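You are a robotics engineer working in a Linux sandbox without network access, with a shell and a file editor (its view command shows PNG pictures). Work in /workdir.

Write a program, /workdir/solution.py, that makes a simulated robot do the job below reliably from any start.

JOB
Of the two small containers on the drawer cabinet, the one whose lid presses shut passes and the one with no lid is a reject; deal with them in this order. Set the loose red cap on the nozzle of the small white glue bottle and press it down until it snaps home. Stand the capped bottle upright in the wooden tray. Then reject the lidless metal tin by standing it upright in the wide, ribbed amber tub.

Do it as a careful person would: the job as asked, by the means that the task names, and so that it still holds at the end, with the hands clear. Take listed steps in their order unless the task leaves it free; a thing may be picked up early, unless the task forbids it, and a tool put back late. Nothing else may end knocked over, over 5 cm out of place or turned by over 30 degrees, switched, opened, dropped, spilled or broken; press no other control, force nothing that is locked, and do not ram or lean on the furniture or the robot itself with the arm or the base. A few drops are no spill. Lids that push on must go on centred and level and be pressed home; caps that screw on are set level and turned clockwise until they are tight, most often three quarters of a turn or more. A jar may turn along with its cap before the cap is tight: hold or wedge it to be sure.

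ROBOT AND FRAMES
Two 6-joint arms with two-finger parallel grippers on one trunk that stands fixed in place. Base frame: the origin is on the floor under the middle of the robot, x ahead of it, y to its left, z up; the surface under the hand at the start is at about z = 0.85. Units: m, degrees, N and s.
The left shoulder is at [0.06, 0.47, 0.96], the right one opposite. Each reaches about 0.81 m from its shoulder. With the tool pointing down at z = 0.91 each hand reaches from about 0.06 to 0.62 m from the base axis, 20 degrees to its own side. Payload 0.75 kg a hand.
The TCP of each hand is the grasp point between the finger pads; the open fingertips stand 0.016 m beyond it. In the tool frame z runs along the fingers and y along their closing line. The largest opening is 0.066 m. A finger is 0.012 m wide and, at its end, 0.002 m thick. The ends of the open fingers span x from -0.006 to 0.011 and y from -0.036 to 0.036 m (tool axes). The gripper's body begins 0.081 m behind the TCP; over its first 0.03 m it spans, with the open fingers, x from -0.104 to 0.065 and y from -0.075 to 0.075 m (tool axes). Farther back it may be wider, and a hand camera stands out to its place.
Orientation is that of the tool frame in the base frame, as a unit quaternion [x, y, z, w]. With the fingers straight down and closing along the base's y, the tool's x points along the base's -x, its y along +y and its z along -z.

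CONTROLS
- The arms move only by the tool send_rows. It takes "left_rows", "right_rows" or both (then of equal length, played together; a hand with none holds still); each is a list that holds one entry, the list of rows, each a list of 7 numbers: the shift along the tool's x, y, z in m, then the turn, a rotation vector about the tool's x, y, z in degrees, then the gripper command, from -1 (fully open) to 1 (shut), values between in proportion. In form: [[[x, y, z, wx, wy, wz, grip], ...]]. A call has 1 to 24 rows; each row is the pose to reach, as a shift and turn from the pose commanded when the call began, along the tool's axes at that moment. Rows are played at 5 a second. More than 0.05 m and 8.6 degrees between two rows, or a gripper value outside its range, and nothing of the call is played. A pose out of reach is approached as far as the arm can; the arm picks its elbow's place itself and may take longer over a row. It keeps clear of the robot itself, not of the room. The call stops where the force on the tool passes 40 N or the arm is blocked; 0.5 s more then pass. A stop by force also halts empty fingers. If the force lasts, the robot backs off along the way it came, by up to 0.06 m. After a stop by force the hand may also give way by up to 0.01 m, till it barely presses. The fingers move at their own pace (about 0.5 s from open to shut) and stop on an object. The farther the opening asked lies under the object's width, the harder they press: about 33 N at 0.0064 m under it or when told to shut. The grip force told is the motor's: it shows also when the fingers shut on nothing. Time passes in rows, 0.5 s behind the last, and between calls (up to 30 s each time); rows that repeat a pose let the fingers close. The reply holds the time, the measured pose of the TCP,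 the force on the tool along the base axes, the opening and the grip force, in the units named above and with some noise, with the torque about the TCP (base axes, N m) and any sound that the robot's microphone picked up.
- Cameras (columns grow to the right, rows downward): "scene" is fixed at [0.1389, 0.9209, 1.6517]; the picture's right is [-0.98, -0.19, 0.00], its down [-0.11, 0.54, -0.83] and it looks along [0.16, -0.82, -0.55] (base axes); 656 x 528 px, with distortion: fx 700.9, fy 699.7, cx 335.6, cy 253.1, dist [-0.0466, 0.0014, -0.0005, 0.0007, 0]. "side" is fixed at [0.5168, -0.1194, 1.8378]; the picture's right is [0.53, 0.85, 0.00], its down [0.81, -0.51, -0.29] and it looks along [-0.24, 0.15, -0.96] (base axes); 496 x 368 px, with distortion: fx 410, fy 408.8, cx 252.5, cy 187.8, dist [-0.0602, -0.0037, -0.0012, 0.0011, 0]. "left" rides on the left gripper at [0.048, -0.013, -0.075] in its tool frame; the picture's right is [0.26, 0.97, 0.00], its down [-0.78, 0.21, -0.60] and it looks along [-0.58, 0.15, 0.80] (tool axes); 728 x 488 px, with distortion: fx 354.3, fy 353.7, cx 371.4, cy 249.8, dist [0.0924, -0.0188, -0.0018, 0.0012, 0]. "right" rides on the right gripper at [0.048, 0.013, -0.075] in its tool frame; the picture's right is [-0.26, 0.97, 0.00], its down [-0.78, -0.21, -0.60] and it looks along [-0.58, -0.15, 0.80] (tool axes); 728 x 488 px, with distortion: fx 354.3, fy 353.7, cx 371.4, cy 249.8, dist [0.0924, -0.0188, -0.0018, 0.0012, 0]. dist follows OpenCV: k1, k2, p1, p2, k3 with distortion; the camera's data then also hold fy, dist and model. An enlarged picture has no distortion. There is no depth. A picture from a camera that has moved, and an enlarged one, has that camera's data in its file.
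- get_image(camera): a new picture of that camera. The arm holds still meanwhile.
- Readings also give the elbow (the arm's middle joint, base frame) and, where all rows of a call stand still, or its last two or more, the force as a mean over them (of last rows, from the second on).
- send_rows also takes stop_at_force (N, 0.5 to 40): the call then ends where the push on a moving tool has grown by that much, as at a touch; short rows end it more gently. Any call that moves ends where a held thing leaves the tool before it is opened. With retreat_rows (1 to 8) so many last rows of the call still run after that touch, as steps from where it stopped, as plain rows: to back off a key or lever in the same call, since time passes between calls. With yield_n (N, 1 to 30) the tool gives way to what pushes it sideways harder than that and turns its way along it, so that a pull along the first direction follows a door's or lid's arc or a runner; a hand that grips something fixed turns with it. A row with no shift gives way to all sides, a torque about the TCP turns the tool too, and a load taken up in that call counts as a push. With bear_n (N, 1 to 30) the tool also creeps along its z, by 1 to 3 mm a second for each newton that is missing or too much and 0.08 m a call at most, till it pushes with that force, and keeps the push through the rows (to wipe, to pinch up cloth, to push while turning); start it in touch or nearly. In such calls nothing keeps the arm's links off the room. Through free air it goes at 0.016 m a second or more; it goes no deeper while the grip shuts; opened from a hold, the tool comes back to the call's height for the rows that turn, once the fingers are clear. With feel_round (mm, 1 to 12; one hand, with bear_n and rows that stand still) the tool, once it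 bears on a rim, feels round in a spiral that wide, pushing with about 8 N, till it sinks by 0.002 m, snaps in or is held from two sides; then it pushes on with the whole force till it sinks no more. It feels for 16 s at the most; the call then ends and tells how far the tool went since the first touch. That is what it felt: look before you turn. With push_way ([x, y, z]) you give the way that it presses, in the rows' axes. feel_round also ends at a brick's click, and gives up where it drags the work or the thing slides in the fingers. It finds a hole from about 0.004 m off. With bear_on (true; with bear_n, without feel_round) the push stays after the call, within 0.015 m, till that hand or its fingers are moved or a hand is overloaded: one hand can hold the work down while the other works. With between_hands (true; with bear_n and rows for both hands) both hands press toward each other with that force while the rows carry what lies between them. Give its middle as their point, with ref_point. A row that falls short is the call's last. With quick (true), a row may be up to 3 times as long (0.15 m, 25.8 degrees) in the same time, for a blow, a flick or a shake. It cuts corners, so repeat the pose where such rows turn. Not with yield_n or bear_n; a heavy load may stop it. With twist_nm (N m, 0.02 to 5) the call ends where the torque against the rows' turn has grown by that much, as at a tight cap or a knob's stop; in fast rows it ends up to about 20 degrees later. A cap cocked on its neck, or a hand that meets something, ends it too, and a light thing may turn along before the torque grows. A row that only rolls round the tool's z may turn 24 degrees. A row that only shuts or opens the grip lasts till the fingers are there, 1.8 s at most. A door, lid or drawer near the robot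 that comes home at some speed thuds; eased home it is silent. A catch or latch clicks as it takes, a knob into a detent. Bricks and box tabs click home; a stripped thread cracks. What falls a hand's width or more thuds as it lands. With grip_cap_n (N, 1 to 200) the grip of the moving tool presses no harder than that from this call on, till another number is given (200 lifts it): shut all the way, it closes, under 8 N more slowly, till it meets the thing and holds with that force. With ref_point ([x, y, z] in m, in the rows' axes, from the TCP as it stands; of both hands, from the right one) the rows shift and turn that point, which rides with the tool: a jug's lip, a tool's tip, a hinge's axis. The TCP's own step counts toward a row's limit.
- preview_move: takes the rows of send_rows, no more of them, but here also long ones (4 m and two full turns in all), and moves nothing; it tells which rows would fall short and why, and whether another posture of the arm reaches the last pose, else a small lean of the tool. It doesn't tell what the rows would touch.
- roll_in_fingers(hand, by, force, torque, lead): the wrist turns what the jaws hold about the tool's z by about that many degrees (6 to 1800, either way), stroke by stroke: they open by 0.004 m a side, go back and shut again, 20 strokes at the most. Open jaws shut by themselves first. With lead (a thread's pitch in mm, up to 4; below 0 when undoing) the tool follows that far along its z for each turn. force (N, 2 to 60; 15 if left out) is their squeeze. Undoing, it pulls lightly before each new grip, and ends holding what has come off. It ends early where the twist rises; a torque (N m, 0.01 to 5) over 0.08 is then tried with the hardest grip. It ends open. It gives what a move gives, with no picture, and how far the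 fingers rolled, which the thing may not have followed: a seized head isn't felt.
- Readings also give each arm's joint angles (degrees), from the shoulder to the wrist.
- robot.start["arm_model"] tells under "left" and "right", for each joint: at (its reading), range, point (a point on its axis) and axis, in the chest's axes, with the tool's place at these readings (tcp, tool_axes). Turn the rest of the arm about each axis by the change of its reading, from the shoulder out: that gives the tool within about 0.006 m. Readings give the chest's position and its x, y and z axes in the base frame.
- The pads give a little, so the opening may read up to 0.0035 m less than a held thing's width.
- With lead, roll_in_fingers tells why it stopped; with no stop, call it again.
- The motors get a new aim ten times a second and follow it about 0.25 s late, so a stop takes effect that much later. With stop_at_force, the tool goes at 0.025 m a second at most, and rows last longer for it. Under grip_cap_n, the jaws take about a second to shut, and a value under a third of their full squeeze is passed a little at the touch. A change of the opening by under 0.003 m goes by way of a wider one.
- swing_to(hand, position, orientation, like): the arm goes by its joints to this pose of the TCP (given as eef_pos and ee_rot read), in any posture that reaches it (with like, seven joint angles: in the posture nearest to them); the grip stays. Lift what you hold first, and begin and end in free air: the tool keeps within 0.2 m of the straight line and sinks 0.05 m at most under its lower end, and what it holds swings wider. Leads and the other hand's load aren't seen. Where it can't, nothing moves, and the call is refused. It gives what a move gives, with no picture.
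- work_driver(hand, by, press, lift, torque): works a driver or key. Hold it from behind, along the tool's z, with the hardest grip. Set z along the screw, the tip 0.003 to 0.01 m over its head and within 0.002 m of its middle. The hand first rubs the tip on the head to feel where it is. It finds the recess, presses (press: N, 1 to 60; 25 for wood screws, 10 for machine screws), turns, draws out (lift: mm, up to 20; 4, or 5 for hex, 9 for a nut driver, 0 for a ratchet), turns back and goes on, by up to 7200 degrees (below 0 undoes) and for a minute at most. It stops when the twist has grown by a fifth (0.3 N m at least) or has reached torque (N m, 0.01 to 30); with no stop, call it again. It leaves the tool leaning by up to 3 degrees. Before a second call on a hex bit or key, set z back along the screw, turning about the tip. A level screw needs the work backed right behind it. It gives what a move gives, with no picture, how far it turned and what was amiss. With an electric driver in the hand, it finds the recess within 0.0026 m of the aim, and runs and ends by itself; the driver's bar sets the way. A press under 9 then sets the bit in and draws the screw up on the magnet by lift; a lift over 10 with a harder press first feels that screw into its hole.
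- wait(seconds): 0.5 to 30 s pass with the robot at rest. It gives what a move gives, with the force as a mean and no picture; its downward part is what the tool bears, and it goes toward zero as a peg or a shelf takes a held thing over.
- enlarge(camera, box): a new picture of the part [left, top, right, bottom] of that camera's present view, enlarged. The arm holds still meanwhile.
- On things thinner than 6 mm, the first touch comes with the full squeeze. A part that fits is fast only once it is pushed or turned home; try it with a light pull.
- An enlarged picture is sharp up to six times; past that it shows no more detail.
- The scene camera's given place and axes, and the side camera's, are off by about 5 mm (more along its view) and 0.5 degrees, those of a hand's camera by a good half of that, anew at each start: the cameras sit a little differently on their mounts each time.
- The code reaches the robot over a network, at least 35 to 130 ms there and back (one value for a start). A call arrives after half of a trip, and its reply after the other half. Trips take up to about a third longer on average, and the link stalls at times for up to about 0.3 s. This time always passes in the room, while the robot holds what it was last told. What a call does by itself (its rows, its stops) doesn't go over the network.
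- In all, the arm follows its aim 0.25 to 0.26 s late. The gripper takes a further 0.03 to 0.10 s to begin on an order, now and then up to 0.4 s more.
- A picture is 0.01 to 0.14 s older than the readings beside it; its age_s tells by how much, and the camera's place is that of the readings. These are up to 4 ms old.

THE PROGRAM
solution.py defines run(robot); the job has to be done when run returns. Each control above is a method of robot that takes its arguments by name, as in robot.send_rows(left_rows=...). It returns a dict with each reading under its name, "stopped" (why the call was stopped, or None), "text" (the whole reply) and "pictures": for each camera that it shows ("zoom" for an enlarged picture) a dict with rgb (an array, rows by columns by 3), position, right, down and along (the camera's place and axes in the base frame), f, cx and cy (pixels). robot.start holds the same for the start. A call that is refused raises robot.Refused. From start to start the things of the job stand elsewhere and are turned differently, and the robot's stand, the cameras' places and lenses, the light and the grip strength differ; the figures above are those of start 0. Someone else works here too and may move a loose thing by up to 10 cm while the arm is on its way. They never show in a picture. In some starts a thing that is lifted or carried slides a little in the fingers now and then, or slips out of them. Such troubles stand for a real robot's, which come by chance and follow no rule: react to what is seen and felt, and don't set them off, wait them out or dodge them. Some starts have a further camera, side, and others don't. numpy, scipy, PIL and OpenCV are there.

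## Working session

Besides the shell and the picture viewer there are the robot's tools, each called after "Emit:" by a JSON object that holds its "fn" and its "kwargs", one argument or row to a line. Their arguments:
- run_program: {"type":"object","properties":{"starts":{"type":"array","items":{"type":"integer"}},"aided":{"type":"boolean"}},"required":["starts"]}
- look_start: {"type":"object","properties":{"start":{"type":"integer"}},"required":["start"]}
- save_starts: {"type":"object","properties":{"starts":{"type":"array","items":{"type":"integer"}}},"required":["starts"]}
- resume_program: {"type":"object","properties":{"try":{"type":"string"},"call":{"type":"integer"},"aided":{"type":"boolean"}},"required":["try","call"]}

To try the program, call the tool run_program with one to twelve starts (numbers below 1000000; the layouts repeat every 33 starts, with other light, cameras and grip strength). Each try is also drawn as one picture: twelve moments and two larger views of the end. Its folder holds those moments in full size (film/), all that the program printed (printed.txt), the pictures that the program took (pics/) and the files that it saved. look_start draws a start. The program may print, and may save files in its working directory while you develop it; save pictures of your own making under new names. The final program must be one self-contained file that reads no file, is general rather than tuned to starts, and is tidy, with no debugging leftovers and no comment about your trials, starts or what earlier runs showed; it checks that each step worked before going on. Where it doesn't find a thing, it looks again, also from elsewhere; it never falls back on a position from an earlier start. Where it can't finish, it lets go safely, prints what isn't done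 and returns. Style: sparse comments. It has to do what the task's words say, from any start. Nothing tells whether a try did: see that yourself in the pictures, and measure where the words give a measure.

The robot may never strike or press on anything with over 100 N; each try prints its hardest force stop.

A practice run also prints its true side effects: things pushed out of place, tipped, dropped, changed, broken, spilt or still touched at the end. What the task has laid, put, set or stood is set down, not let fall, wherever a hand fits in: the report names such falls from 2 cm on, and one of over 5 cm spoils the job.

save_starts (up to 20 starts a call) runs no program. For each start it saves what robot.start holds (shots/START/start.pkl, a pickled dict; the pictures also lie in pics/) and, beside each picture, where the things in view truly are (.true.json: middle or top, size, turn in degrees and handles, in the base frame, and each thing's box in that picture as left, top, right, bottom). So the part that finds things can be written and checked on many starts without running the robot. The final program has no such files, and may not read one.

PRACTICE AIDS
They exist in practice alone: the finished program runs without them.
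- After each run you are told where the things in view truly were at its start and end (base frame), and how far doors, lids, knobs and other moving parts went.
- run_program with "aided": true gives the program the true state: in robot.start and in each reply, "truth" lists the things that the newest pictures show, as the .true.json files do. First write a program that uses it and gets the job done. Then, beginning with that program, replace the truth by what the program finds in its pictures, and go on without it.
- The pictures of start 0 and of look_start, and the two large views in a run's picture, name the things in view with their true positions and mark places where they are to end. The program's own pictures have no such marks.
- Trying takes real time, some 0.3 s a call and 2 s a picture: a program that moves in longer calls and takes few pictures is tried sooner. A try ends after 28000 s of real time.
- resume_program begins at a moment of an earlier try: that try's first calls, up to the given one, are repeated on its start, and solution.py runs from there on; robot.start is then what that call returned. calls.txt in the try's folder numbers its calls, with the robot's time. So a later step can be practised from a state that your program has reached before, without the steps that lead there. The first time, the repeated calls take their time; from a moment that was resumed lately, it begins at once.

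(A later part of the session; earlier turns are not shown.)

```bash
cd /workdir && cat src/d_search.py src/e_bodies.py
```

```text
def ramp(x, low, high):
    return np.clip((x - low) / (high - low), 0, 1)


def likeness(view, shape):
    """How much each pixel has the colour of this thing."""
    red, blue, light = np.moveaxis(view.colour - view.wood.astype(np.float32), 2, 0)
    grey = 0.87 * blue - 0.5 * red
    if shape is CAP:
        return ramp(red + 0.8 * blue, 0.12, 0.35) * ramp(red, 0.1, 0.25)
    if shape is BOTTLE:
        return ramp(grey, 0.05, 0.15) * ramp(light, -0.8, -0.45)
    if shape is TIN:
        return ramp(grey, 0.02, 0.1) * (0.4 + 0.6 * ramp(-light, 0.1, 0.5))
    if shape is TUB:
        return ramp(red - blue, 0.1, 0.22) * (0.3 + 0.7 * np.maximum(ramp(-light, 0.2, 0.5), ramp(-blue - red, 0.03, 0.12)))
    return ramp(red, 0.04, 0.09) * ramp(blue + 1.6 * red, -0.06, 0.02) * ramp(light, -1.0, -0.6)


def colour_scores(view, shape, like, places, R):
    """For each place of the thing: its colour inside the outline less its colour just outside."""
    if shape is TRAY:
        inner = block(np.linspace(-0.07, 0.07, 4), np.linspace(-0.09, 0.09, 5), (0.02, 0.045))
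        rim = np.linspace(-1, 1, 5)
        outer = np.vstack([block(rim * 0.07, (-0.135, 0.135), (0.025,)), block((-0.115, 0.115), rim * 0.09, (0.025,))])
        inner, outer = places[:, None] + inner @ R.T, places[:, None] + outer @ R.T
    else:
        sight = unit(places + R[:, 2] * shape.height / 2 - view.pose.p)
        u = unit(np.cross(R[:, 2], sight))
        v, w = np.cross(sight, u), np.cross(R[:, 2], u)
        spots = lambda a: places[:, None] + a[:, :1] * u[:, None] + a[:, 1:2] * w[:, None] + a[:, 2:] * R[:, 2]
        r, h = shape.radius, shape.height
        ring = np.c_[np.cos(np.arange(12) * np.pi / 6), np.sin(np.arange(12) * np.pi / 6), np.zeros(12)]
        if shape is TIN:
            inner, outer = spots(np.vstack([0.8 * r * ring, 0.4 * r * ring[::2]]) + h * UP), spots(1.3 * r * ring + h * UP)
        else:
            z = np.linspace(0.42, 0.74, 5) * h if shape is BOTTLE else np.linspace(0.12, 0.9, 5) * h
            inner = spots(np.vstack([0.7 * shape.width_at(t) * ring[::2] + t * UP for t in z]))
            gap = 0.15 * r + 0.002 + 1.5 * np.linalg.norm(places.mean(0) - view.pose.p) / view.f
            ends = (r * np.abs(sight @ R[:, 2]) + gap)[:, None] * v
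            outer = np.concatenate([spots(block((-r - gap, r + gap), (0,), z)), (places - ends)[:, None],
                                    (places + h * R[:, 2] + ends)[:, None]], axis=1)
    means = []
    for points, least in ((inner, 0.6), (outer, 0.4)):
        pixels = view.project(points)
        seen = view.sees(pixels)
        means.append((view.sample(like, pixels) * seen).sum(1) / np.maximum(seen.sum(1), least * seen.shape[1]))
    return means[0] - 0.7 * means[1]


def search(view, shape, middle, spread, attitudes, doubt, others=(), plane=np.eye(3)[:2]):
    """Best fit of the thing with its middle within spread of a point of the plane; attitudes are its possible axes."""
    like = likeness(view, shape)
    step = min(max(0.22 * shape.radius, 0.002), 0.012)
    a, b = (np.arange(-s, s + step / 2, step) for s in np.broadcast_to(spread, 2))
    grid = (middle + a[:, None, None] * plane[0] + b[None, :, None] * plane[1]).reshape(-1, 3)
    if shape is CAP:
        near = view.sample(cv2.dilate(like, np.ones((9, 9))), view.project(grid)) > 0.3
    else:
        near = np.ones(len(grid), bool)
    guesses = []
    for R in attitudes:
        places, score = grid - R[:, 2] * shape.height / 2, np.zeros(len(grid))
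        if near.any():
            score[near] = colour_scores(view, shape, like, places[near], R)
        smooth = cv2.GaussianBlur(score.reshape(len(a), len(b)), (0, 0), 0.8)
        peaks = np.flatnonzero((smooth == maximum_filter(smooth, 7)).ravel() & (score > 0.2))
        guesses += [(score[k], Pose(places[k], R)) for k in peaks]
    best = Fit(None)
    for score, pose in sorted(guesses, key=lambda g: -g[0])[:4 + len(attitudes) // 3]:
        for slack in (0.2 * shape.radius + 0.003, 0.08 * shape.radius + 0.001):
            fit = refine(view, shape, pose, doubt, slack, others)
            fit.colour = colour_scores(view, shape, like, fit.pose.p[None], fit.pose.R)[0]
            if fit.merit > best.merit:
                best = fit
    return best


def find_fingers(view, tool, opening):
    """Where the camera sees its own open fingers, which are dark against whatever lies behind them."""
    fingers = Fingers(opening)
    points, normals = fingers.edges(tool.inv()(view.pose.p))
    normals = unit((normals @ tool.R.T @ view.pose.R)[:, :2])
    shifts = block(*[np.arange(-11, 11.1, 1) * MM] * 3)
    pixels = view.project(tool(points)[None] + shifts[:, None])
    light = view.colour[..., 2]
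    step = np.clip(view.sample(light, pixels + 3 * normals) - view.sample(light, pixels - 3 * normals), -0.1, 0.5)
    shift = shifts[((step * view.sees(pixels)).mean(1) - 150 * (shifts ** 2).sum(1)).argmax()]
    return refine(view, fingers, tool.shifted(shift), freedom(0.004, 0.3), 0.0012)


# ---------------------------------------------------------------- what is where

class Body:
    """A camera or a thing, placed in the room or riding with an arm; slot is its place in the filter's state."""

    def __init__(self, slot, local=None, arm=None, pivot=(0, 0, 0)):
        self.slot, self.local, self.arm, self.pivot = slot, local, arm, np.array(pivot, float)

    @property
    def pose(self):
        return self.arm.tool * self.local if self.arm else self.local

    @property
    def middle(self):
        return self.pose(self.pivot)

    def motion(self, point):
        """How a point of this body shifts and turns with the filter's state."""
        M, R = np.zeros((6, STATE)), self.arm.tool.R if self.arm else np.eye(3)
        M[:, self.slot] = np.block([[R, np.cross(R.T, point - self.middle).T], [0 * R, R]])
        if self.arm:
            M[:, self.arm.slot] = jacobian(self.arm.hand, self.arm.joints + self.arm.offsets, point)
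        return M

    def correct(self, step):
        self.local = self.local.turned(turn(step[3:]), self.local(self.pivot)).shifted(step[:3])


class Thing(Body):
    def __init__(self, slot, shape):
        super().__init__(slot, pivot=(0, 0, shape.height / 2))
        self.shape = shape

    @property
    def upright(self):
        return angle(self.pose.axis, UP) < 12


class Camera(Body):
    def __init__(self, slot, name, picture, arm):
        self.name, self.lens = name, View(picture)
        super().__init__(slot, arm.tool.inv() * self.lens.pose if arm else self.lens.pose, arm)
        self.told = self.local


STATE = 66
SLOTS = [slice(k, k + 6) for k in range(0, STATE, 6)]


class Filter:
    """A Kalman filter over the arms' joint errors, the cameras' mounts and the things' poses."""

    def __init__(self):
        self.spread = np.zeros((STATE, STATE))

    def reset(self, slot, doubt):
        self.spread[slot], self.spread[:, slot] = 0, 0
        self.loosen(slot, doubt)

    def loosen(self, slot, doubt):
        self.spread[slot, slot] += doubt

    def doubt(self, H):
        return H @ self.spread @ H.T

    def update(self, H, miss, noise):
        gain = np.linalg.solve(self.doubt(H) + noise, H @ self.spread).T
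        keep = np.eye(STATE) - gain @ H
        self.spread = keep @ self.spread @ keep.T + gain @ noise @ gain.T
        return gain @ miss


def measurement(view, thing, fit):
    """The fitted pose less the expected one, and the covariance of the fit."""
    shape, pose = thing.shape, thing.pose
    sight = fit.pose(thing.pivot) - view.pose.p
    far, sight = np.linalg.norm(sight), unit(sight)
    error = np.hypot(shape.error, 0.45 * far / view.f) / max(fit.support, 0.3)
    noise = 4 * fit.scatter
    noise[:3, :3] += (error + 0.0004 * far) ** 2 * np.eye(3)
    noise[:3, :3] += (far * error / max(shape.radius, 0.3 * shape.height) / max(fit.seen, 0.1)) ** 2 * np.outer(sight, sight)
    noise[3:, 3:] += (2.5 * error / max(shape.height, shape.radius) / max(fit.seen, 0.1)) ** 2 * np.eye(3)
    if shape is TRAY:
        lean = rotvec(fit.pose.R @ pose.R.T)
    else:
        lean = rotvec(align(pose.axis, fit.pose.axis))
        noise[3:, 3:] += 100 * np.outer(pose.axis, pose.axis)
    return np.r_[fit.pose(thing.pivot) - thing.middle, lean] + fit.pull, noise
```

```bash
cd /workdir && cat src/f_arm.py src/g_rig.py
```

```text
# ---------------------------------------------------------------- moving an arm

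class Arm:
    """Moves in true poses: offsets are the true joints less the read ones, and each joint is led by its friction."""
    STIFFNESS = np.array([0.9, 2.6, 3.5, 0.18, 0.65, 0.18])
    PLAY = np.array([0.05, 0.06, 0.09, 0.2, 0.12, 0.25])

    def __init__(self, rig, hand, slot):
        self.rig, self.hand, self.slot = rig, hand, slot
        self.offsets, self.trim = np.zeros(6), np.zeros((2, 6))
        self.joints, self.command, self.grip = None, None, -1.0

    @property
    def tool(self):
        return forward(self.hand, self.joints + self.offsets)[0]

    def read(self, reply):
        joints, place = np.delete(reply[self.hand + "_joint angles"], 2), np.array(reply[self.hand + "_eef_pos"])
        J = jacobian(self.hand, joints, place)[:3]
        self.moved_to(joints + J.T @ np.linalg.solve(J @ J.T + 4e-6 * np.eye(3), place - forward(self.hand, joints)[0].p))
        self.opening, self.squeeze = reply[self.hand + "_gripper_width"], reply[self.hand + "_finger_force"]
        self.force = np.array(reply.get(self.hand + "_mean force", reply[self.hand + "_force"]))

    def moved_to(self, joints):
        if self.joints is not None:
            way = np.abs(joints - self.joints)
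            drift = 0.012 * way + 0.008 * way.max() + 0.08 * ramp(way, 0.15, 1.0)
            self.rig.filter.loosen(self.slot, np.diag(drift * [0.6, 0.8, 0.8, 1.6, 1.4, 2.0]) ** 2)
        self.joints = joints

    def joints_for(self, tool):
        joints = inverse(self.hand, tool)
        if joints is None:
            raise Trouble("a pose is out of reach")
        return joints - self.offsets

    def lead(self, joints, way):
        """How far the command must run ahead of each joint that moves this way (-1 to 1; 0 holds it)."""
        out = np.linalg.norm((forward(self.hand, joints)[2] - shoulder(self.hand))[:2])
        low = np.array([-0.08, -0.08 - 5.2 * out, -0.8, -0.2, -0.33, -0.22]) + self.trim[0]
        high = np.array([0.1, -0.18, -0.03, 0.2, 0.3, 0.25]) + self.trim[1]
        return (high + low) / 2 + way * (high - low) / 2

    def send(self, commands, **options):
        """Play joint commands as rows; says why the last call stopped, if it did."""
        poses = [self.command]
        for joints in commands:
            last, pose = poses[-1], forward(self.hand, joints)[0]
            shift, rotation = last.gap(pose)
            n = int(max(shift / 0.045, rotation / 8)) + 1
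            poses += [last.toward(pose, k / n) for k in range(1, n)] + [pose]
        for first in range(1, len(poses), 24):
            chunk = poses[first:first + 24]
            steps = [self.command.inv() * pose for pose in chunk]
            rows = [[*step.p.tolist(), *np.degrees(rotvec(step.R)).tolist(), self.grip] for step in steps]
            reply = self.rig.call("send_rows", **{self.hand + "_rows": [rows]}, **options)
            self.command = chunk[-1]
            if reply["stopped"]:
                self.command = forward(self.hand, self.joints + self.lead(self.joints, 0))[0]
                return reply["stopped"]

    def anchor(self):
        """Make the commanded pose known again; the hand must be in free air."""
        self.command = forward(self.hand, self.joints + self.lead(self.joints, 0))[0]
        self.rig.call("swing_to", hand=self.hand, position=self.command.p.tolist(),
                      orientation=Rotation.from_matrix(self.command.R).as_quat().tolist())

    def run(self, track, pace, learn=True):
        """Ease along a track of read joint angles at about pace metres a row, and come to rest at its end."""
        track = np.vstack([self.joints, track])
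        poses = [forward(self.hand, joints)[0] for joints in track]
        steps = [max(shift, rotation * 0.004) for shift, rotation in map(Pose.gap, poses, poses[1:])]
        along = np.r_[0, np.cumsum(np.maximum(steps, 1e-7))]
        n = int(np.ceil(along[-1] / pace)) + 1
        at = lambda s: np.array([np.interp(s * along[-1], along, track[:, j]) for j in range(6)]).T
        t = np.arange(n + 1) / n
        s = t * t * (3 - 2 * t)
        rows, ways = at(s), np.clip((at(s + 0.02) - at(s - 0.02)) / 0.04 / self.PLAY, -1, 1)
        ways[0] *= 0.7
        commands = [joints + self.lead(joints, way) for joints, way in zip(rows, ways)]
        stopped = self.send(commands + commands[-1:] * 2 + [rows[-1] + self.lead(rows[-1], 0)])
        if stopped:
            raise Stopped(stopped)
        if learn:
            short = np.clip(rows[-1] - self.joints, -0.4, 0.4)
            self.trim += 0.3 * short * [ways[-1] <= -1, ways[-1] >= 1]
            self.trim = np.clip(self.trim, -0.8, 0.8)

    def follow(self, poses, pace=0.018, **options):
        self.run([self.joints_for(pose) for pose in poses], pace, **options)

    def line(self, goal, pace=0.018, **options):
        self.follow(straight(self.tool, goal), pace, **options)

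    def settle(self, goal, within, pace=0.006):
        for _ in range(6):
            if np.linalg.norm((goal.p - self.tool.p) * [1, 1, 0.6]) < within and self.tool.gap(goal)[1] < 0.7:
                break
            self.line(goal, pace)

    def set_opening(self, opening, **options):
        self.grip = float(np.clip(1 - 2 * opening / FULL_OPEN, -1, 1))
        self.rig.call("send_rows", **{self.hand + "_rows": [[[0.0] * 6 + [self.grip]] * 3]}, **options)


def straight(start, goal):
    shift, rotation = start.gap(goal)
    n = int(max(shift / 0.012, rotation / 4)) + 1
    return [start.toward(goal, (k + 1) / n) for k in range(n)]


# ---------------------------------------------------------------- looking

class Rig:
    """The robot with its cameras, and all that is known about the things."""

    def __init__(self, robot):
        self.robot, self.filter, self.heard = robot, Filter(), ""
        slots = iter(SLOTS)
        self.arms = {hand: Arm(self, hand, next(slots)) for hand in SIDE}
        self.things = [Thing(next(slots), shape) for shape in (TUB, TRAY, TIN, BOTTLE, CAP)]
        self.tub, self.tray, self.tin, self.bottle, self.cap = self.things
        for arm in self.arms.values():
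            arm.read(robot.start)
            self.filter.reset(arm.slot, np.diag([1.0, 1.0, 1.0, 3.0, 2.5, 4.0]) ** 2)
        self.cameras = {name: Camera(next(slots), name, picture, self.arms.get(name))
                        for name, picture in robot.start["pictures"].items()}
        for camera in self.cameras.values():
            self.filter.reset(camera.slot, freedom(0.004, 0.3) if camera.arm else freedom(0.007, 0.5))

    def call(self, control, **arguments):
        reply = getattr(self.robot, control)(**arguments)
        if "pictures" not in reply or not reply["pictures"]:
            self.heard += reply["text"]
            for arm in self.arms.values():
                arm.read(reply)
        return reply

    def view(self, camera, points=None):
        """A new picture, enlarged round the points if given, placed as well as is known and with the robot masked."""
        if points is None:
            picture = self.call("get_image", camera=camera.name)["pictures"][camera.name]
        else:
            camera.lens.pose = camera.pose
            picture = self.call("enlarge", camera=camera.name, box=camera.lens.box_round(points))["pictures"]["zoom"]
        view = View(picture, camera.lens.wood)
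        if camera.arm:
            joints = inverse(camera.name, view.pose * camera.told.inv(), camera.arm.joints)
            if joints is not None and np.abs(joints - camera.arm.joints).max() < 1:
                camera.arm.moved_to(joints)
        return self.masked(view, camera)

    def masked(self, view, camera):
        view.pose = camera.pose
        for arm in self.arms.values():
            parts = arm.tool(hand_parts(arm.hand, arm.opening))
            for part in parts[:2] if arm is camera.arm else parts:
                view.hide(part, 0.0005, OWN_FINGERS if arm is camera.arm else HIDDEN)
            if arm is not camera.arm:
                for centre, radius in zip(*arm_balls(arm.hand, arm.joints + arm.offsets)):
                    view.hide(centre + block(*[(-0.55 * radius, 0.55 * radius)] * 3), 0)
        return view

    def calibrate(self, camera, view):
        """Place a hand's camera by how it sees its own open fingers."""
        fit = find_fingers(view, camera.arm.tool, camera.arm.opening)
        if fit.support < 0.93:
            return False
        camera.local = fit.pose.inv() * view.pose
        self.filter.reset(camera.slot, freedom(0.0004, 0.2))
        return True

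    def others(self, thing):
        return [(t.shape, t.pose) for t in self.things if t is not thing and t.local]

    def relation(self, camera, thing):
        return thing.motion(thing.middle) - camera.motion(thing.middle)

    def in_sight(self, view, thing):
        return outline(view, thing.shape, thing.pose, self.others(thing))[3]

    def absorb(self, view, camera, thing, fit):
        miss, noise = measurement(view, thing, fit)
        step = self.filter.update(self.relation(camera, thing), miss, noise)
        for arm in self.arms.values():
            arm.offsets = arm.offsets + step[arm.slot]
        for body in [*self.cameras.values(), *self.things]:
            if body.local:
                body.correct(step[body.slot])
        view.pose = camera.pose

    def surprise(self, view, camera, thing, fit):
        miss, noise = measurement(view, thing, fit)
        return np.sqrt(miss @ np.linalg.solve(self.filter.doubt(self.relation(camera, thing)) + noise, miss))

    def confirm(self, view, camera, thing):
        """Fit the thing near where it is expected; says whether it is there."""
        shape, pose, others = thing.shape, thing.pose, self.others(thing)
        doubt = self.filter.doubt(self.relation(camera, thing))
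        across = view.pose.R[:, :2].T
        off = np.sqrt(np.linalg.eigvalsh(across @ doubt[:3, :3] @ across.T).max())
        doubt = 4 * doubt + freedom(0.002, 1.5)
        fit = refine(view, shape, pose, doubt, min(2 * off + 0.001, 0.3 * shape.radius + 0.001), others)
        fit.colour = colour_scores(view, shape, likeness(view, shape), fit.pose.p[None], fit.pose.R)[0]
        if fit.support < 0.8 or fit.colour < 0.3:
            found = search(view, shape, thing.middle, 3 * off + 0.004 + 0.3 * shape.radius, [pose.R], doubt, others, across)
            fit = max(fit, found, key=lambda f: f.merit)
        self.trace(view, camera, thing, fit)
        if fit.support < 0.45 or fit.colour < 0.12 or self.surprise(view, camera, thing, fit) > 7:
            return False
        self.absorb(view, camera, thing, fit)
        return True

    def trace(self, *a):
        pass

    def put(self, thing, pose, sigma):
        """Take the thing as resting at this pose, give or take sigma metres."""
        thing.local, thing.arm = pose, None
        self.filter.reset(thing.slot, freedom([sigma, sigma, 0.0003], [0.1, 0.1, 10]))

    def take(self, thing, arm):
        thing.local, thing.arm = arm.tool.inv() * thing.pose, arm
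        self.filter.reset(thing.slot, freedom(0.0015, 3))

    def look(self, camera, things=None, points=None):
        """Take a picture and confirm the things in it; gives for each that should show whether it does."""
        view, found = self.view(camera, points), {}
        for thing in things or self.things:
            view.needs = OWN_FINGERS if thing.arm and thing.arm is camera.arm else FREE
            if thing.local and self.in_sight(view, thing) > (0.12 if thing.arm else 0.3):
                found[thing] = self.confirm(view, camera, thing)
        return found

    def seek(self, view, camera, thing, middle, spread):
        """Search the bench top for the upright thing."""
        shape = thing.shape
        attitudes = [rot_z(a) for a in np.radians(np.arange(-90, 90, 15))] if shape is TRAY else [np.eye(3)]
        loose = camera.arm is not None
        return search(view, shape, np.r_[middle[:2], TABLE + shape.height / 2], spread, attitudes,
                      freedom([0.02, 0.02, 0.012 if loose else 0.003], [3, 3, 10] if loose else [0.3, 0.3, 10]), self.others(thing))

    def adopt(self, view, camera, thing, fit):
        yaw = np.arctan2(fit.pose.R[1, 0], fit.pose.R[0, 0])
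        self.put(thing, Pose([*fit.pose.p[:2], TABLE], rot_z(yaw)), 0.05)
        self.absorb(view, camera, thing, fit)
```

```bash
cd /workdir && cat src/h_plan.py dev/wrap.py dev/exp1.py dev/exp3.py dev/build.sh dev/sh.py dev/sub.py
```

```text
# ---------------------------------------------------------------- planning

def bearing(hand, point):
    way = point - shoulder(hand)
    return np.degrees(np.arctan2(way[1], way[0]))


def stances(hand, held, place, swings=range(-60, 61, 10)):
    """Tool poses that have a thing, held thus, upright at the place; swings are headings off the arm's own."""
    tool = Pose(place) * held.inv()
    ahead = tool.axis if angle(tool.axis, -UP) > 12 else -tool.R[:, 0]
    straight_on = np.radians(bearing(hand, place)) - np.arctan2(ahead[1], ahead[0])
    return [tool.turned(rot_z(straight_on + np.radians(swing)), place) for swing in swings]


def awkwardness(hand, tool):
    """How poorly the arm takes this pose, in metres of clearance that avoiding it is worth."""
    joints = inverse(hand, tool)
    if joints is None:
        return 1.0
    spare = np.minimum(joints - JOINT_LOW, JOINT_HIGH - joints).min()
    return (2 * max(stretch(hand, tool) - REACH + 0.012, 0) + 0.002 * max(16 - joints[4], 0)
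            + 0.004 * max(10 - spare, 0) + 0.00004 * abs(joints[3]))


def watching(hand, point, tilt, distance, swing=0):
    """The tool pose from which the hand's camera sees the point between the fingers."""
    R = pointing(bearing(hand, point) + swing, tilt)
    eye = np.array([0.048, 0.013 * SIDE[hand], -0.075])
    return Pose(point - R @ (eye + distance * unit(np.array([-0.5, -0.13 * SIDE[hand], 0.86]))), R)


class Planner:
    ROOM = 0.022

    def __init__(self, rig):
        self.rig = rig

    def load(self, arm):
        return [(t.shape, t.local) for t in self.rig.things if t.arm is arm]

    def clearance(self, arm, tool, opening, meant=(), load=()):
        """Least distance from the hand, its arm and its load to anything; fingers and load may touch what is meant."""
        joints = inverse(arm.hand, tool)
        if joints is None:
            return -1.0
        fingers, body = map(tool, hand_points(arm.hand, round(opening, 3)))
        near = np.vstack([fingers] + [(tool * local)(shape.hull()) for shape, local in load])
        centres, radii = arm_balls(arm.hand, joints)
        gaps = [body[:, 2].min() - TABLE, (centres[:, 2] - radii)[5:].min() - TABLE]
        gaps.append(near[:, 2].min() - TABLE + (0.018 if meant else 0))
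        for thing in self.rig.things:
            if thing.local and not thing.arm:
                inside = thing.pose.inv()
                gaps.append(thing.shape.distance(inside(body)).min())
                gaps.append((thing.shape.distance(inside(centres)) - radii).min())
                if thing not in meant:
                    gaps.append(thing.shape.distance(inside(near)).min())
        for other in self.rig.arms.values():
            if other is not arm:
                balls, sizes = arm_balls(other.hand, other.joints)
                balls, sizes = np.vstack([balls, other.tool([[0, 0, -0.02], [-0.02, 0, -0.11]])]), np.r_[sizes, 0.05, 0.1]
                gaps.append((np.linalg.norm(body[::4, None] - balls, axis=2) - sizes).min() - 0.02)
        return min(gaps)

    def worth(self, arm, poses, opening, meant=(), load=()):
        cost = max(awkwardness(arm.hand, tool) for tool in poses)
        if cost > 0.1:
            return -cost
        room = min(self.clearance(arm, tool, opening, meant, load) for tool in poses)
        return min(room, self.ROOM) + 0.05 * min(room, 0.05) - cost

    def route(self, arm, goal, meant=()):
        """Legs of a clear way to the goal: straight if it can be, else over the things."""
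        start, load = arm.tool, self.load(arm)
        foot = load[0][1].p if load else np.zeros(3)
        room = lambda tool: self.clearance(arm, tool, arm.opening, meant, load)
        ends = [(end.p, room(end)) for end in (start, goal)]
        best = (-np.inf, None)
        for height in (0, 0.96, 0.99, 1.02, 1.05, 1.075, 1.1, 1.13):
            raised = [end.shifted(max(height - end.p[2], 0) * UP) for end in (start, goal)]
            stops = [start, *raised, goal]
            legs = [[within_reach(arm.hand, tool, tool(foot)) for tool in straight(a, b)]
                    for a, b in zip(stops, stops[1:]) if a.gap(b)[0] > 1e-6 or a.gap(b)[1] > 1e-3]
            spare = min((room(tool) - min(self.ROOM, *(gap - 0.002 + 0.15 * np.linalg.norm(tool.p - p) for p, gap in ends))
                         for leg in legs for tool in leg), default=0)
            if spare >= 0:
                return legs
            best = max(best, (spare, legs), key=lambda option: option[0])
        if best[0] < -0.014:
            raise Trouble("there is no clear way")
        return best[1]

    def travel(self, arm, goal, meant=()):
        for leg in self.route(arm, goal, meant):
            arm.follow(leg, 0.014 if self.load(arm) else 0.02, learn=False)
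"""dev-only: logging wrapper and traces."""
import pickle, time, sys, os, numpy as np, cv2
np.set_printoptions(precision=2,suppress=True,linewidth=220)
NAMES={'cap':'nozzle cap','bottle':'labelled thin-glue bottle','tin':'swab tin','tub':'amber glue tub','tray':'wooden tray'}
class Log:
    def __init__(s,robot): s.r=robot; s.log=[('start',{},robot.start,{})]; s.start=robot.start; s.Refused=robot.Refused; s.truth={}; s.keep(robot.start)
    def keep(s,r):
        for t in r.get('truth',[]):
            if 'centre' in t: s.truth[t['name']]=t
    def __getattr__(s,n):
        def f(**k):
            out=getattr(s.r,n)(**k); s.log.append((n,k,out,{})); s.keep(out)
            if out.get('stopped'): print(f'   [{len(s.log)-1}] STOPPED',out['stopped'])
            for l in out.get('text','').split('\n'):
                if any(w in l.lower() for w in ('sound','click','thud','heard','snap')): print(f'   [{len(s.log)-1}] SOUND',l)
            return out
        return f
    def save(s): pickle.dump(s.log,open('log.pkl','wb'))
    def true(s,name): return s.truth.get(NAMES[name])
def install(S,verbose=True):
    os.makedirs('tr',exist_ok=True)
    def trace(rig,view,camera,thing,fit):
        n=len(rig.robot.log)-1
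        if fit.pose is None or fit.pull is None:
            if verbose: print(f'   [{n}] {camera.name} {thing.shape.name} none')
            return
        miss,noise=S.measurement(view,thing,fit)
        if verbose: print(f'   [{n}] {camera.name} f{view.f:.0f} {thing.shape.name} s{fit.support:.2f} c{fit.colour:.2f} v{fit.seen:.2f} miss',miss[:3]*1e3,np.degrees(miss[3:]),f'z{rig.surprise(view,camera,thing,fit):.1f}')
        if getattr(rig,'_n',None)!=n:
            rig._n=n; rig._im=view.rgb.copy(); m=view.open<view.needs; rig._im[m]=rig._im[m]//2+np.array([0,0,70],np.uint8)
        for pose,col in ((thing.pose,(255,255,0)),(fit.pose,(0,255,0))):
            for u,v in S.outline(view,thing.shape,pose,rig.others(thing))[1]: cv2.circle(rig._im,(int(u*16),int(v*16)),16,col,-1,cv2.LINE_AA,4)
        cv2.imwrite(f'tr/{n:03d}_{camera.name}.jpg',rig._im[...,::-1])
    S.Rig.trace=trace
import sys; sys.path.insert(0,'/workdir/dev')
import sol as S, wrap
from sol import *
def survey(rig):
    st=rig.robot.start
    for h,arm in rig.arms.items():
        cam=rig.cameras[h]; print('calib',h,rig.calibrate(cam,View(st['pictures'][h])),(cam.local.p-cam.told.p)*1e3)
    cam=rig.cameras['scene']; view=rig.masked(View(st['pictures']['scene']),cam)
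    for t in rig.things:
        fit=rig.seek(view,cam,t,np.array([.5,-.05]),(.28,.42)); rig.adopt(view,cam,t,fit); print(t.shape.name,round(fit.merit,2),t.pose.p*1e3)
def report(rig,tag):
    print(tag,' '.join(f"{t.shape.name}{(t.middle-rig.robot.true(t.shape.name)['centre'])*1e3}" for t in rig.things if rig.robot.true(t.shape.name)),{h:a.offsets for h,a in rig.arms.items()})
def cap_grip(tilt):
    R=pointing(0,tilt); return Pose(.016*UP-R@[.0025,0,.009],R).inv()
def plan_cap(rig,pl):
    best=None
    for arm in (rig.arms['right'],):
        for tilt in range(10,51,5):
            held=cap_grip(tilt)
            a=max(((pl.worth(arm,[t,t.shifted(.05*unit(UP-t.axis))],.03,[rig.cap]),t) for t in stances(arm.hand,held,rig.cap.pose.p)),key=lambda o:o[0])
            b=max(((pl.worth(arm,[t,t.shifted(.04*UP)],.012,[rig.bottle]),t) for t in stances(arm.hand,held,rig.bottle.pose([0,0,.08]))),key=lambda o:o[0])
            w=min(a[0],b[0])-.00015*abs(tilt-15)
            if best is None or w>best[0]: best=(w,arm,tilt,a[1],b[1])
    print('plan',best[0],best[1].hand,best[2]); return best
def close(t,m=.006):
    return t.pose(t.shape.hull()*1.0).tolist()+ (t.middle+block(*[(-t.shape.radius-m,t.shape.radius+m)]*3)).tolist()
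def to_cap(rig,pl):
    L,R=rig.arms['left'],rig.arms['right']; cam=rig.cameras['right']
    for a in (L,R): a.anchor()
    pl.travel(L,Pose([.2,.34,1.1],pointing(-45,10)))
    w,arm,tilt,pick,put=plan_cap(rig,pl)
    grip=rig.cap.pose.inv()*pick
    pl.travel(arm,watching('right',rig.cap.middle,10,.3)); rig.look(cam); report(rig,'look')
    goal=lambda: Pose(rig.cap.pose.p+pick.p-p0,pick.R)
    p0=pick(grip.inv().p)
    arm.set_opening(.03)
    back=unit(UP-pick.axis)
    for d in (.06,.025,0):
        g=goal().shifted(d*back)
        if d>.05: pl.travel(arm,g,[rig.cap])
        else: arm.line(g,.008)
        print('arrived',d,(arm.tool.p-g.p)*1e3,arm.tool.gap(g)[1])
        for k in range(3):
            arm.settle(goal().shifted(d*back),.0008 if d==0 else .003)
            if k==0: rig.look(cam)
            rig.look(cam,[rig.cap],np.array(close(rig.cap,.003)))
            if arm.tool.gap(goal().shifted(d*back))[0]<(.0015 if d==0 else .005): break
        report(rig,f'd{d}')
    arm.set_opening(0); print('grip',arm.opening,arm.squeeze)
    rig.take(rig.cap,arm); print('held',rig.cap.local.p*1e3,rig.cap.local.axis)
    rig.look(cam,[rig.cap],np.array(close(rig.cap,.002)))
    arm.line(arm.tool.shifted(.03*UP),.006)
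    rig.look(cam,[rig.cap],np.array(close(rig.cap,.002))); print('held',rig.cap.local.p*1e3,rig.cap.local.axis,arm.opening); report(rig,'lifted')
    return arm,put
def run(robot):
    robot=wrap.Log(robot); wrap.install(S)
    try:
        rig=Rig(robot); pl=Planner(rig); survey(rig); report(rig,'survey')
        arm,put=to_cap(rig,pl); cam=rig.cameras['right']; L=rig.arms['left']
        def over(h):
            b=rig.bottle.pose; t=Pose(put.p,put.R); c=t*rig.cap.local
            t=t.turned(align(c.axis,UP),c.p); return t.shifted(b([0,0,.102+h])-c.p)
        pl.travel(arm,over(.03)); rig.look(cam)
        pl.travel(L,watching('left',rig.bottle.pose([0,0,.08]),30,.32)); rig.look(rig.cameras['left'])
        both=lambda: np.array(close(rig.cap)+close(rig.bottle))
        for h in (.02,.008,.003):
            for k in range(2):
                arm.settle(over(h),.0004); print('  settled',(arm.tool.p-over(h).p)*1e3)
                for c in ('right','left','scene'):
                    rig.look(rig.cameras[c],[rig.bottle,rig.cap],both()); print('rel',c,rig.bottle.pose.inv()(rig.cap.pose.p)*1e3,np.degrees(rig.cap.pose.axis))
            report(rig,f'h{h}')
    finally: robot.save()
from exp1 import *
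def run(robot):
    robot=wrap.Log(robot); wrap.install(S)
    try:
        rig=Rig(robot); pl=Planner(rig); survey(rig)
        arm,put=to_cap(rig,pl); cam=rig.cameras['right']; L=rig.arms['left']
        def over(h):
            b=rig.bottle.pose; t=Pose(put.p,put.R); c=t*rig.cap.local
            t=t.turned(align(c.axis,UP),c.p); return t.shifted(b([0,0,.102+h])-c.p)
        pl.travel(arm,over(.03)); rig.look(cam)
        pl.travel(L,watching('left',rig.bottle.pose([0,0,.08]),35,.26)); rig.look(rig.cameras['left'])
        both=lambda: np.array(close(rig.cap)+close(rig.bottle))
        def look():
            rig.look(cam,[rig.cap],np.array(close(rig.cap,.001)))
            for c in ('right','left'):
                rig.look(rig.cameras[c],[rig.bottle,rig.cap] if c=='left' else [rig.bottle],both()); print('rel',c,rig.bottle.pose.inv()(rig.cap.pose.p)*1e3,np.degrees(rig.cap.pose.axis),'true',(np.array(robot.true('cap')['centre'])-robot.true('bottle')['centre'])*1e3+[0,0,40],robot.true('cap')['tilt'])
        for h in (.012,.004):
            arm.settle(over(h),.0007); print('  settled',h,(arm.tool.p-over(h).p)*1e3); look()
        rig.view(rig.cameras['left'],np.array(close(rig.cap))); rig.view(rig.cameras['scene'],both())
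    finally: robot.save()
cd /workdir; cat src/[a-z]_*.py > dev/sol.py
import sys,glob,cv2; sys.path.insert(0,'/workdir/dev')
from common import sheet
run=sorted(glob.glob(f'/workdir/runs/{sys.argv[1]}*'))[-1]; out=sys.argv[2]; ids=sys.argv[3:]
w=int(ids.pop()[1:]) if ids[-1][0]=='w' else 660
ims=[]
for i in ids:
    f=glob.glob(f'{run}/tr/{int(i):03d}_*')[0]; im=cv2.imread(f)[...,::-1].copy(); cv2.putText(im,f.split('/')[-1][:-4],(5,22),0,.8,(0,255,255),2); ims.append(im)
sheet(ims,min(len(ims),max(2,1980//w) if len(ims)>4 else 2),f'/workdir/v/{out}.png',w)
def sub(f,*pairs):
    f='/workdir/src/'+f if '/' not in f else f
    s=open(f).read()
    for a,b in zip(pairs[::2],pairs[1::2]):
        assert a in s,(f,a); s=s.replace(a,b)
    open(f,'w').write(s)
```

View /workdir/start0/pics/000_scene.png

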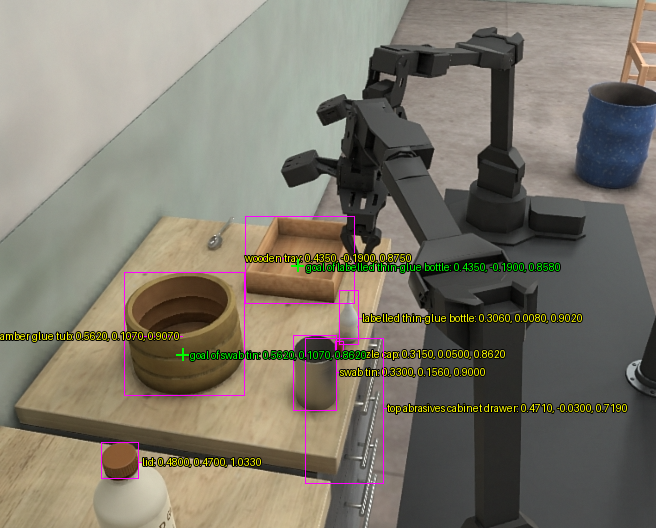

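```bash
cd /workdir && ls runs runs/010_start15 runs/010_start15/tr && cat runs/010_start15/printed.txt && cat dev/shapefit.py dev/common.py
```

```text
runs:
003_start0
004_start0
005_start11
006_start1
006_start15
007_start15
008_start15
009_start15
010_start15
010_start16
010_start4

runs/010_start15:
calls.txt
film
film.png
log.pkl
pics
printed.txt
solution.py
tr

runs/010_start15/tr:
005_right.jpg
008_right.jpg
009_right.jpg
011_right.jpg
012_right.jpg
015_right.jpg
016_right.jpg
022_right.jpg
025_right.jpg
027_right.jpg
029_right.jpg
032_right.jpg
034_left.jpg
038_right.jpg
039_right.jpg
040_left.jpg
042_right.jpg
043_right.jpg
044_left.jpg
calib left True [0.18 1.35 3.53]
calib right True [-0.54 -2.16 -0.98]
tub 0.56 [542.7   76.18 850.  ]
tray 0.57 [ 409.3  -233.83  850.  ]
tin 0.8 [300.09 163.74 850.  ]
bottle 0.82 [361.74 -84.12 850.  ]
cap 0.89 [290.11   7.47 850.  ]
plan 0.0232615507719928 right 15
   [5] right f354 tub s0.76 c0.82 v0.47 miss [ -5.16 -14.56   2.04] [ 3.08  1.68 -0.  ] z1.0
   [5] right f354 tray s0.75 c0.54 v0.45 miss [ 13.74   8.22 -17.49] [ 3.11 -0.79  1.53] z1.8
   [5] right f354 tin s0.95 c0.85 v1.00 miss [-12.52  -5.84   5.37] [-1.4   1.82  0.  ] z2.8
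   [5] right f354 bottle s0.35 c0.94 v0.67 miss [ -8.97  -3.71 -18.32] [ 0.26 -0.68 -0.  ] z7.6
   [5] right f354 cap s1.00 c1.00 v1.00 miss [ 21.45  24.67 -37.32] [-3.96  3.92 -0.37] z2.5
look tub[1.19 9.07 0.26] tray[-2.78  7.84 -0.01] tin[-2.66  5.04  0.13] bottle[-4.23  0.83 -1.  ] cap[-2.18  3.74  0.01] {'left': array([0., 0., 0., 0., 0., 0.]), 'right': array([ 0.63,  0.37,  0.01, -2.71,  0.72, -0.72])}
arrived 0.06 [-0.07  1.16 -1.22] 0.2846719646244793
   [8] right f354 cap s1.00 c1.00 v1.00 miss [  5.6    2.86 -11.78] [-2.88  2.47 -7.38] z2.6
   [9] right f2118 cap s0.99 c1.00 v1.00 miss [-0.29 -0.5   1.13] [ 0.11  0.45 21.79] z0.7
d0.06 tub[2.64 8.95 0.28] tray[-2.54  6.75 -0.01] tin[-2.12  5.35  0.14] bottle[-3.84  0.71 -1.  ] cap[-1.89  3.91 -0.02] {'left': array([0., 0., 0., 0., 0., 0.]), 'right': array([ 1.1 , -0.03,  0.11, -3.13,  0.76, -0.11])}
arrived 0.025 [ 0.01 -1.24 -0.77] 0.2976750947819166
   [11] right f354 cap s0.97 c1.00 v1.00 miss [ 1.19  2.44 -3.7 ] [-2.77  1.7  -7.68] z2.1
   [12] right f1779 cap s1.00 c1.00 v1.00 miss [-0.64 -0.81  1.55] [-0.09  0.43  2.46] z1.1
d0.025 tub[ 3.28 10.41  0.29] tray[-2.31  8.43 -0.01] tin[-1.54  6.8   0.15] bottle[-3.3   2.16 -1.  ] cap[-1.33  5.21 -0.04] {'left': array([0., 0., 0., 0., 0., 0.]), 'right': array([ 1.05,  0.  ,  0.19, -3.08,  0.27, -0.24])}
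arrived 0 [-0.19 -0.57 -0.89] 0.16223004693581666
   [15] right f354 cap s0.96 c1.00 v1.00 miss [ 1.05  1.47 -1.53] [-2.59  2.32 -0.24] z2.2
   [16] right f1539 cap s0.99 c1.00 v1.00 miss [-0.66 -0.97  1.36] [-0.1   0.49 13.74] z1.3
   [22] right f1565 cap s1.00 c1.00 v1.00 miss [-0.14 -0.66  0.5 ] [-0.02  0.35 15.51] z1.4
   [25] right f1553 cap s1.00 c1.00 v1.00 miss [-0.15 -0.3   0.37] [ 0.03  0.24 12.73] z0.6
d0 tub[ 4.07 11.56  0.3 ] tray[-1.69  9.66 -0.01] tin[-0.91  7.74  0.15] bottle[-2.6   3.19 -1.  ] cap[-0.66  6.16 -0.04] {'left': array([0., 0., 0., 0., 0., 0.]), 'right': array([ 1.09,  0.15,  0.17, -3.22, -0.25, -0.3 ])}
grip 0.0106 32.6
held [ 8.35 -0.38 24.87] [-0.27  0.   -0.96]
   [27] right f1739 cap s0.94 c0.92 v1.00 miss [-0.3  -0.73  0.24] [ 0.34  0.05 21.63] z0.5
   [29] right f1722 cap s0.99 c0.88 v1.00 miss [-0.21 -0.29  0.41] [ 0.47 -0.39 13.35] z0.6
held [ 8.85 -0.39 24.53] [-0.26 -0.   -0.97] 0.0106
lifted tub[ 4.08 11.58  0.3 ] tray[-1.68  9.68 -0.01] tin[-0.9   7.76  0.15] bottle[-2.59  3.21 -1.  ] cap[-0.41  6.02  0.5 ] {'left': array([0., 0., 0., 0., 0., 0.]), 'right': array([ 1.09,  0.15,  0.17, -3.22, -0.24, -0.3 ])}
   [32] right f354 tin s0.12 c0.17 v0.28 miss [ 32.85 -17.9   23.86] [-0.19 -0.26  0.  ] z6.1
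   [32] right f354 bottle s0.85 c1.00 v0.81 miss [3.91 0.91 4.08] [ 1.15 -1.09 -0.  ] z1.7
   [32] right f354 cap s0.78 c0.96 v1.00 miss [ 0.6   0.37 -0.92] [1.74 0.6  2.97] z1.5
   [34] left f354 tray s0.57 c0.48 v0.86 miss [  1.79 -17.53  12.84] [-1.71  0.18  0.53] z0.8
   [34] left f354 bottle s0.92 c0.94 v1.00 miss [-3.22  8.82  4.76] [-0.34  0.38  0.  ] z1.3
  settled 0.012 [ 0.03 -0.65  0.02]
   [38] right f1889 cap s0.98 c0.86 v0.97 miss [-0.27 -0.21  0.41] [ 0.09 -0.23 18.72] z0.5
   [39] right f546 bottle s0.78 c1.00 v0.76 miss [-0.08 -0.38  1.05] [ 0.53 -0.4  -0.  ] z0.9
rel right [  0.9    0.02 114.36] [ 0.06  0.29 57.3 ] true [  0.   0. 118.] 1
   [40] left f916 bottle s0.86 c1.00 v1.00 miss [ 0.31  0.06 -0.36] [-0.09  0.1   0.  ] z0.5
   [40] left f916 cap s1.00 c0.33 v0.40 miss [  7.15 -11.48  -2.8 ] [-0.65 -1.03  1.13] z1.5
rel left [  0.44  -0.35 114.83] [-0.07  0.2  57.3 ] true [  0.   0. 118.] 1
  settled 0.004 [-0.24  0.34  0.84]
   [42] right f1889 cap s0.96 c0.87 v0.97 miss [-0.08 -0.05  0.12] [ 0.06 -0.13 14.69] z0.2
   [43] right f552 bottle s0.78 c1.00 v0.72 miss [-0.4  -0.16  0.31] [-0.07  0.32 -0.  ] z0.6
rel right [  0.51   0.92 107.29] [ 0.   -0.15 57.3 ] true [  0.   1. 111.] 0
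   [44] left f973 bottle s0.84 c1.00 v1.00 miss [-0.01  0.39 -0.02] [-0.02  0.22  0.  ] z0.7
   [44] left f973 cap s0.96 c0.33 v0.37 miss [  8.09 -11.06  -3.42] [-0.55 -0.25  1.62] z1.0
rel left [  0.4    0.82 107.43] [-0.02 -0.17 57.3 ] true [  0.   1. 111.] 0
from viz import *
def tagged(sh,eye):
    """edge points with fixed indexing"""
    d,b=np.hypot(eye[0],eye[1]),np.arctan2(eye[1],eye[0]); P,N=[],[]
    pr=sh.profile
    for i in range(len(pr)-1):
        t=(np.arange(sh.cnt[i])+.5)/sh.cnt[i]; rz=pr[i]+t[:,None]*(pr[i+1]-pr[i]); s=unit(pr[i+1]-pr[i]); nr,nz=s[1],-s[0]
        cos=(nr*rz[:,0]-nz*(eye[2]-rz[:,1]))/(max(nr,1e-6)*d); cos=np.where(abs(cos)<.97,cos,np.nan)
        for k in(-1,1):
            a=b+k*np.arccos(cos); P.append(np.c_[rz[:,0]*np.cos(a),rz[:,0]*np.sin(a),rz[:,1]]); N.append(np.c_[nr*np.cos(a),nr*np.sin(a),nz+0*a])
    for r,z in sh.rings:
        a=np.linspace(0,2*np.pi,40,endpoint=False); ring=np.c_[r*np.cos(a),r*np.sin(a),z+0*a]; P.append(ring); N.append(unit(np.cross(np.c_[-np.sin(a),np.cos(a),0*a],ring-eye)))
    return np.vstack(P),np.vstack(N)
def fitshape(make,th,sig,views,its=8,reach0=1.5e-3,reach1=.4e-3):
    th0=th=np.array(th,float); cnt=np.maximum(3,np.linalg.norm(np.diff(make(th).profile,axis=0),axis=1)/make(th).height*70).astype(int)
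    def mk(t): s=make(t); s.cnt=cnt; return s
    poses=[p for v,p,sp in views]
    for it in range(its):
        sh=mk(th); n=len(th); H=np.zeros((n+6*len(views),)*2); g=np.zeros(len(H)); H[:n,:n]=np.diag(1/np.array(sig)**2); g[:n]=-(th-th0)/np.array(sig)**2; res=[]
        for k,(v,p0,sp) in enumerate(views):
            pose=poses[k]; eye=pose.inv()(v.pose.p); P,N=tagged(sh,eye); ok=np.isfinite(P).all(1); P=pose(np.nan_to_num(P)); px=v.project(P)
            ok&=v.sees(px)&~hidden(P,v.pose.p,[(sh,pose)]); m=unit((N@pose.R.T@v.pose.R)[:,:2])[ok]; sc=v.f/((pose.p-v.pose.p)@v.pose.axis)
            reach=max(2.5,np.geomspace(reach0,reach1,its)[it]*sc); off,st=v.find_edges(px[ok],m,reach)
            J=np.zeros((ok.sum(),n+6))
            for j in range(n):
                t=th.copy(); t[j]+=.01; J[:,j]=np.nan_to_num(((v.project(pose(tagged(mk(t),eye)[0]))-px)[ok]*m).sum(1)/.01)
            J[:,:n]=np.clip(J[:,:n],-3*sc*1e-3,3*sc*1e-3)
            c=(P[ok]-v.pose.p)@v.pose.R; sl=v.f/c[:,2:]*np.c_[m,-(m*c[:,:2]).sum(1)/c[:,2]]@v.pose.R.T; ce=pose([0,0,sh.height/2])
            J[:,n:]=np.c_[sl,np.cross(P[ok]-ce,sl)]
            w=np.clip((st-.02)/.12,0,1)/(1+(off/(.4*reach))**2)**2/1.5**2; idx=np.r_[np.arange(n),n+6*k+np.arange(6)]
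            H[np.ix_(idx,idx)]+=(J.T*w)@J; g[idx]+=J.T@(w*off); pr=1/np.r_[[sp[0]]*3,[np.radians(sp[1])]*3]**2; i6=idx[n:]
            H[i6,i6]+=pr; g[i6]-=pr*np.r_[ce-p0([0,0,sh.height/2]),rotvec(pose.R@p0.R.T)]; res+=list(np.abs(off[st>.08])/sc*1e3)
        x=np.linalg.solve(H,g); th=th+x[:n]
        poses=[p.turned(turn(x[n+6*k+3:n+6*k+6]),p([0,0,sh.height/2])).shifted(x[n+6*k:n+6*k+3]) for k,p in enumerate(poses)]
    print('median res mm',np.median(res)); return th,poses
if __name__=='__main__':
    D=pickle.load(open('D.pkl','rb'))
    def views(n,zoom=True,minseen=.7):
        out=[]
        for d in D:
            pic=d['zpic'] if zoom else d['pic']
            if pic is None or d['sup']<.55: continue
            v=mkview(d['r'],d['h'],pic); p=d['E'].inv()*tpose(d['T'],n); px=v.project(p(SH[n].hull()))
            if v.sees(px).mean()<minseen or np.ptp(px,axis=0).max()<(100 if n!='cap' else 60): continue
            f=refine(v,SH[n],p,.003,1,.002 if n in('cap','bottle') else .005)
            if f.support>.4: out.append((v,f.pose,(.004,1.5)))
        print(n,len(out)); return out
    L=loadlog('005'); T=tdict(L[0][2]['truth'])
    def sc(n,i): v=View(L[i][2]['pictures']['zoom']); return [(v,refine(v,SH[n],tpose(T,n).shifted([.006,-.003,0]),.02,.3,.006).pose,(.01,.3))]
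    def bottle(t):
        return Round('b',[(t[0],0),(t[1],3),(t[1],t[2]),(t[3],t[4]),(t[5],t[6]),(t[7],t[8]),(t[9],t[10]),(t[11],t[12]),(t[13],t[14]),(t[15],t[16])],[(t[1],t[17]),(t[1],t[18]),(t[11],t[12]),(t[15],t[16])])
    th=[14.5,16.3,42,15.3,48,12.5,56,9.5,61.5,6.8,66,6.8,73.5,3,77,1.4,102.8,38,6]
    V=views('bottle')+sc('bottle',1); th,ps=fitshape(bottle,th,[.01]+[2]*18,V,its=14); print(th); b=bottle(th); print(b.profile*1e3,b.rings*1e3)
    ims=[draw(V[k][0],[(b,ps[k])],crop=(b,ps[k]),size=490) for k in (1,3,6,-1)]
    cap=lambda t:Round('c',[(t[0],0),(t[0],t[1]-.4)],[(t[2],0),(t[3],t[1])])
    V=views('cap'); th,ps=fitshape(cap,[6,24,6,5.8],[.5]*4,V,reach0=.6e-3,reach1=.3e-3); print(th)
    tin=lambda t:Round('c',[(t[0]-2,0),(t[0],3),(t[0],t[1])],[(t[2],t[4]),(t[3],t[1])])
    V=views('tin')+views('tin',False)+sc('tin',2); th,ps=fitshape(tin,[31.8,100,31,31.4,1],[1]*5,V,reach1=.7e-3); print(th)
    tub=lambda t:Round('c',[(t[0],0),(t[1],12),(t[2],t[9]),(t[3],t[4]),(t[3]-3,t[6])],[(t[0],1),(t[3],t[4]),(t[5],t[6]),(t[7],t[8]),(t[10],t[11])])
    V=views('tub',False,.5)+sc('tub',3); th,ps=fitshape(tub,[89,92,91,88,112,76,113,90,38,85,90,76],[3]*12,V,its=14,reach0=6e-3,reach1=2e-3); print(th); b=tub(th)
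    ims+=[draw(V[k][0],[(b,ps[k])],crop=(b,ps[k]),size=490) for k in (1,-4,-2,-1)]
    sheet(ims,4,'../v/a.png')
import json, pickle, glob, os, numpy as np, cv2
def start(s): return pickle.load(open(f'/workdir/shots/{s}/start.pkl','rb'))
def truth(s):
    T={}
    for f in glob.glob(f'/workdir/shots/{s}/pics/*.true.json'):
        for t in json.load(open(f))['things']:
            T[t['name']+('_top' if 'top' in t else '')]=t
    return T
def starts(): return sorted(int(os.path.basename(p)) for p in glob.glob('/workdir/shots/*'))
def sheet(ims,cols,name,w=None):
    if w: ims=[cv2.resize(i,(w,int(i.shape[0]*w/i.shape[1])),interpolation=cv2.INTER_AREA if w<i.shape[1] else cv2.INTER_CUBIC) for i in ims]
    H=max(i.shape[0] for i in ims); W=max(i.shape[1] for i in ims)
    rows=(len(ims)+cols-1)//cols
    S=np.zeros((rows*H,cols*W,3),np.uint8)
    for k,i in enumerate(ims): S[k//cols*H:k//cols*H+i.shape[0],k%cols*W:k%cols*W+i.shape[1]]=i
    cv2.imwrite(name,S[...,::-1])
def runpics(run):
    L=pickle.load(open(glob.glob(f'/workdir/runs/{run}*/log.pkl')[0],'rb'))
    return [(i,c,p) for i,(n,k,r,note) in enumerate(L) for c,p in r.get('pictures',{}).items()]
```

```bash
cd /workdir && python dev/sh.py 010_start15 a 12 25 42 43 44 32 w660
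```

```text
(no output)
```

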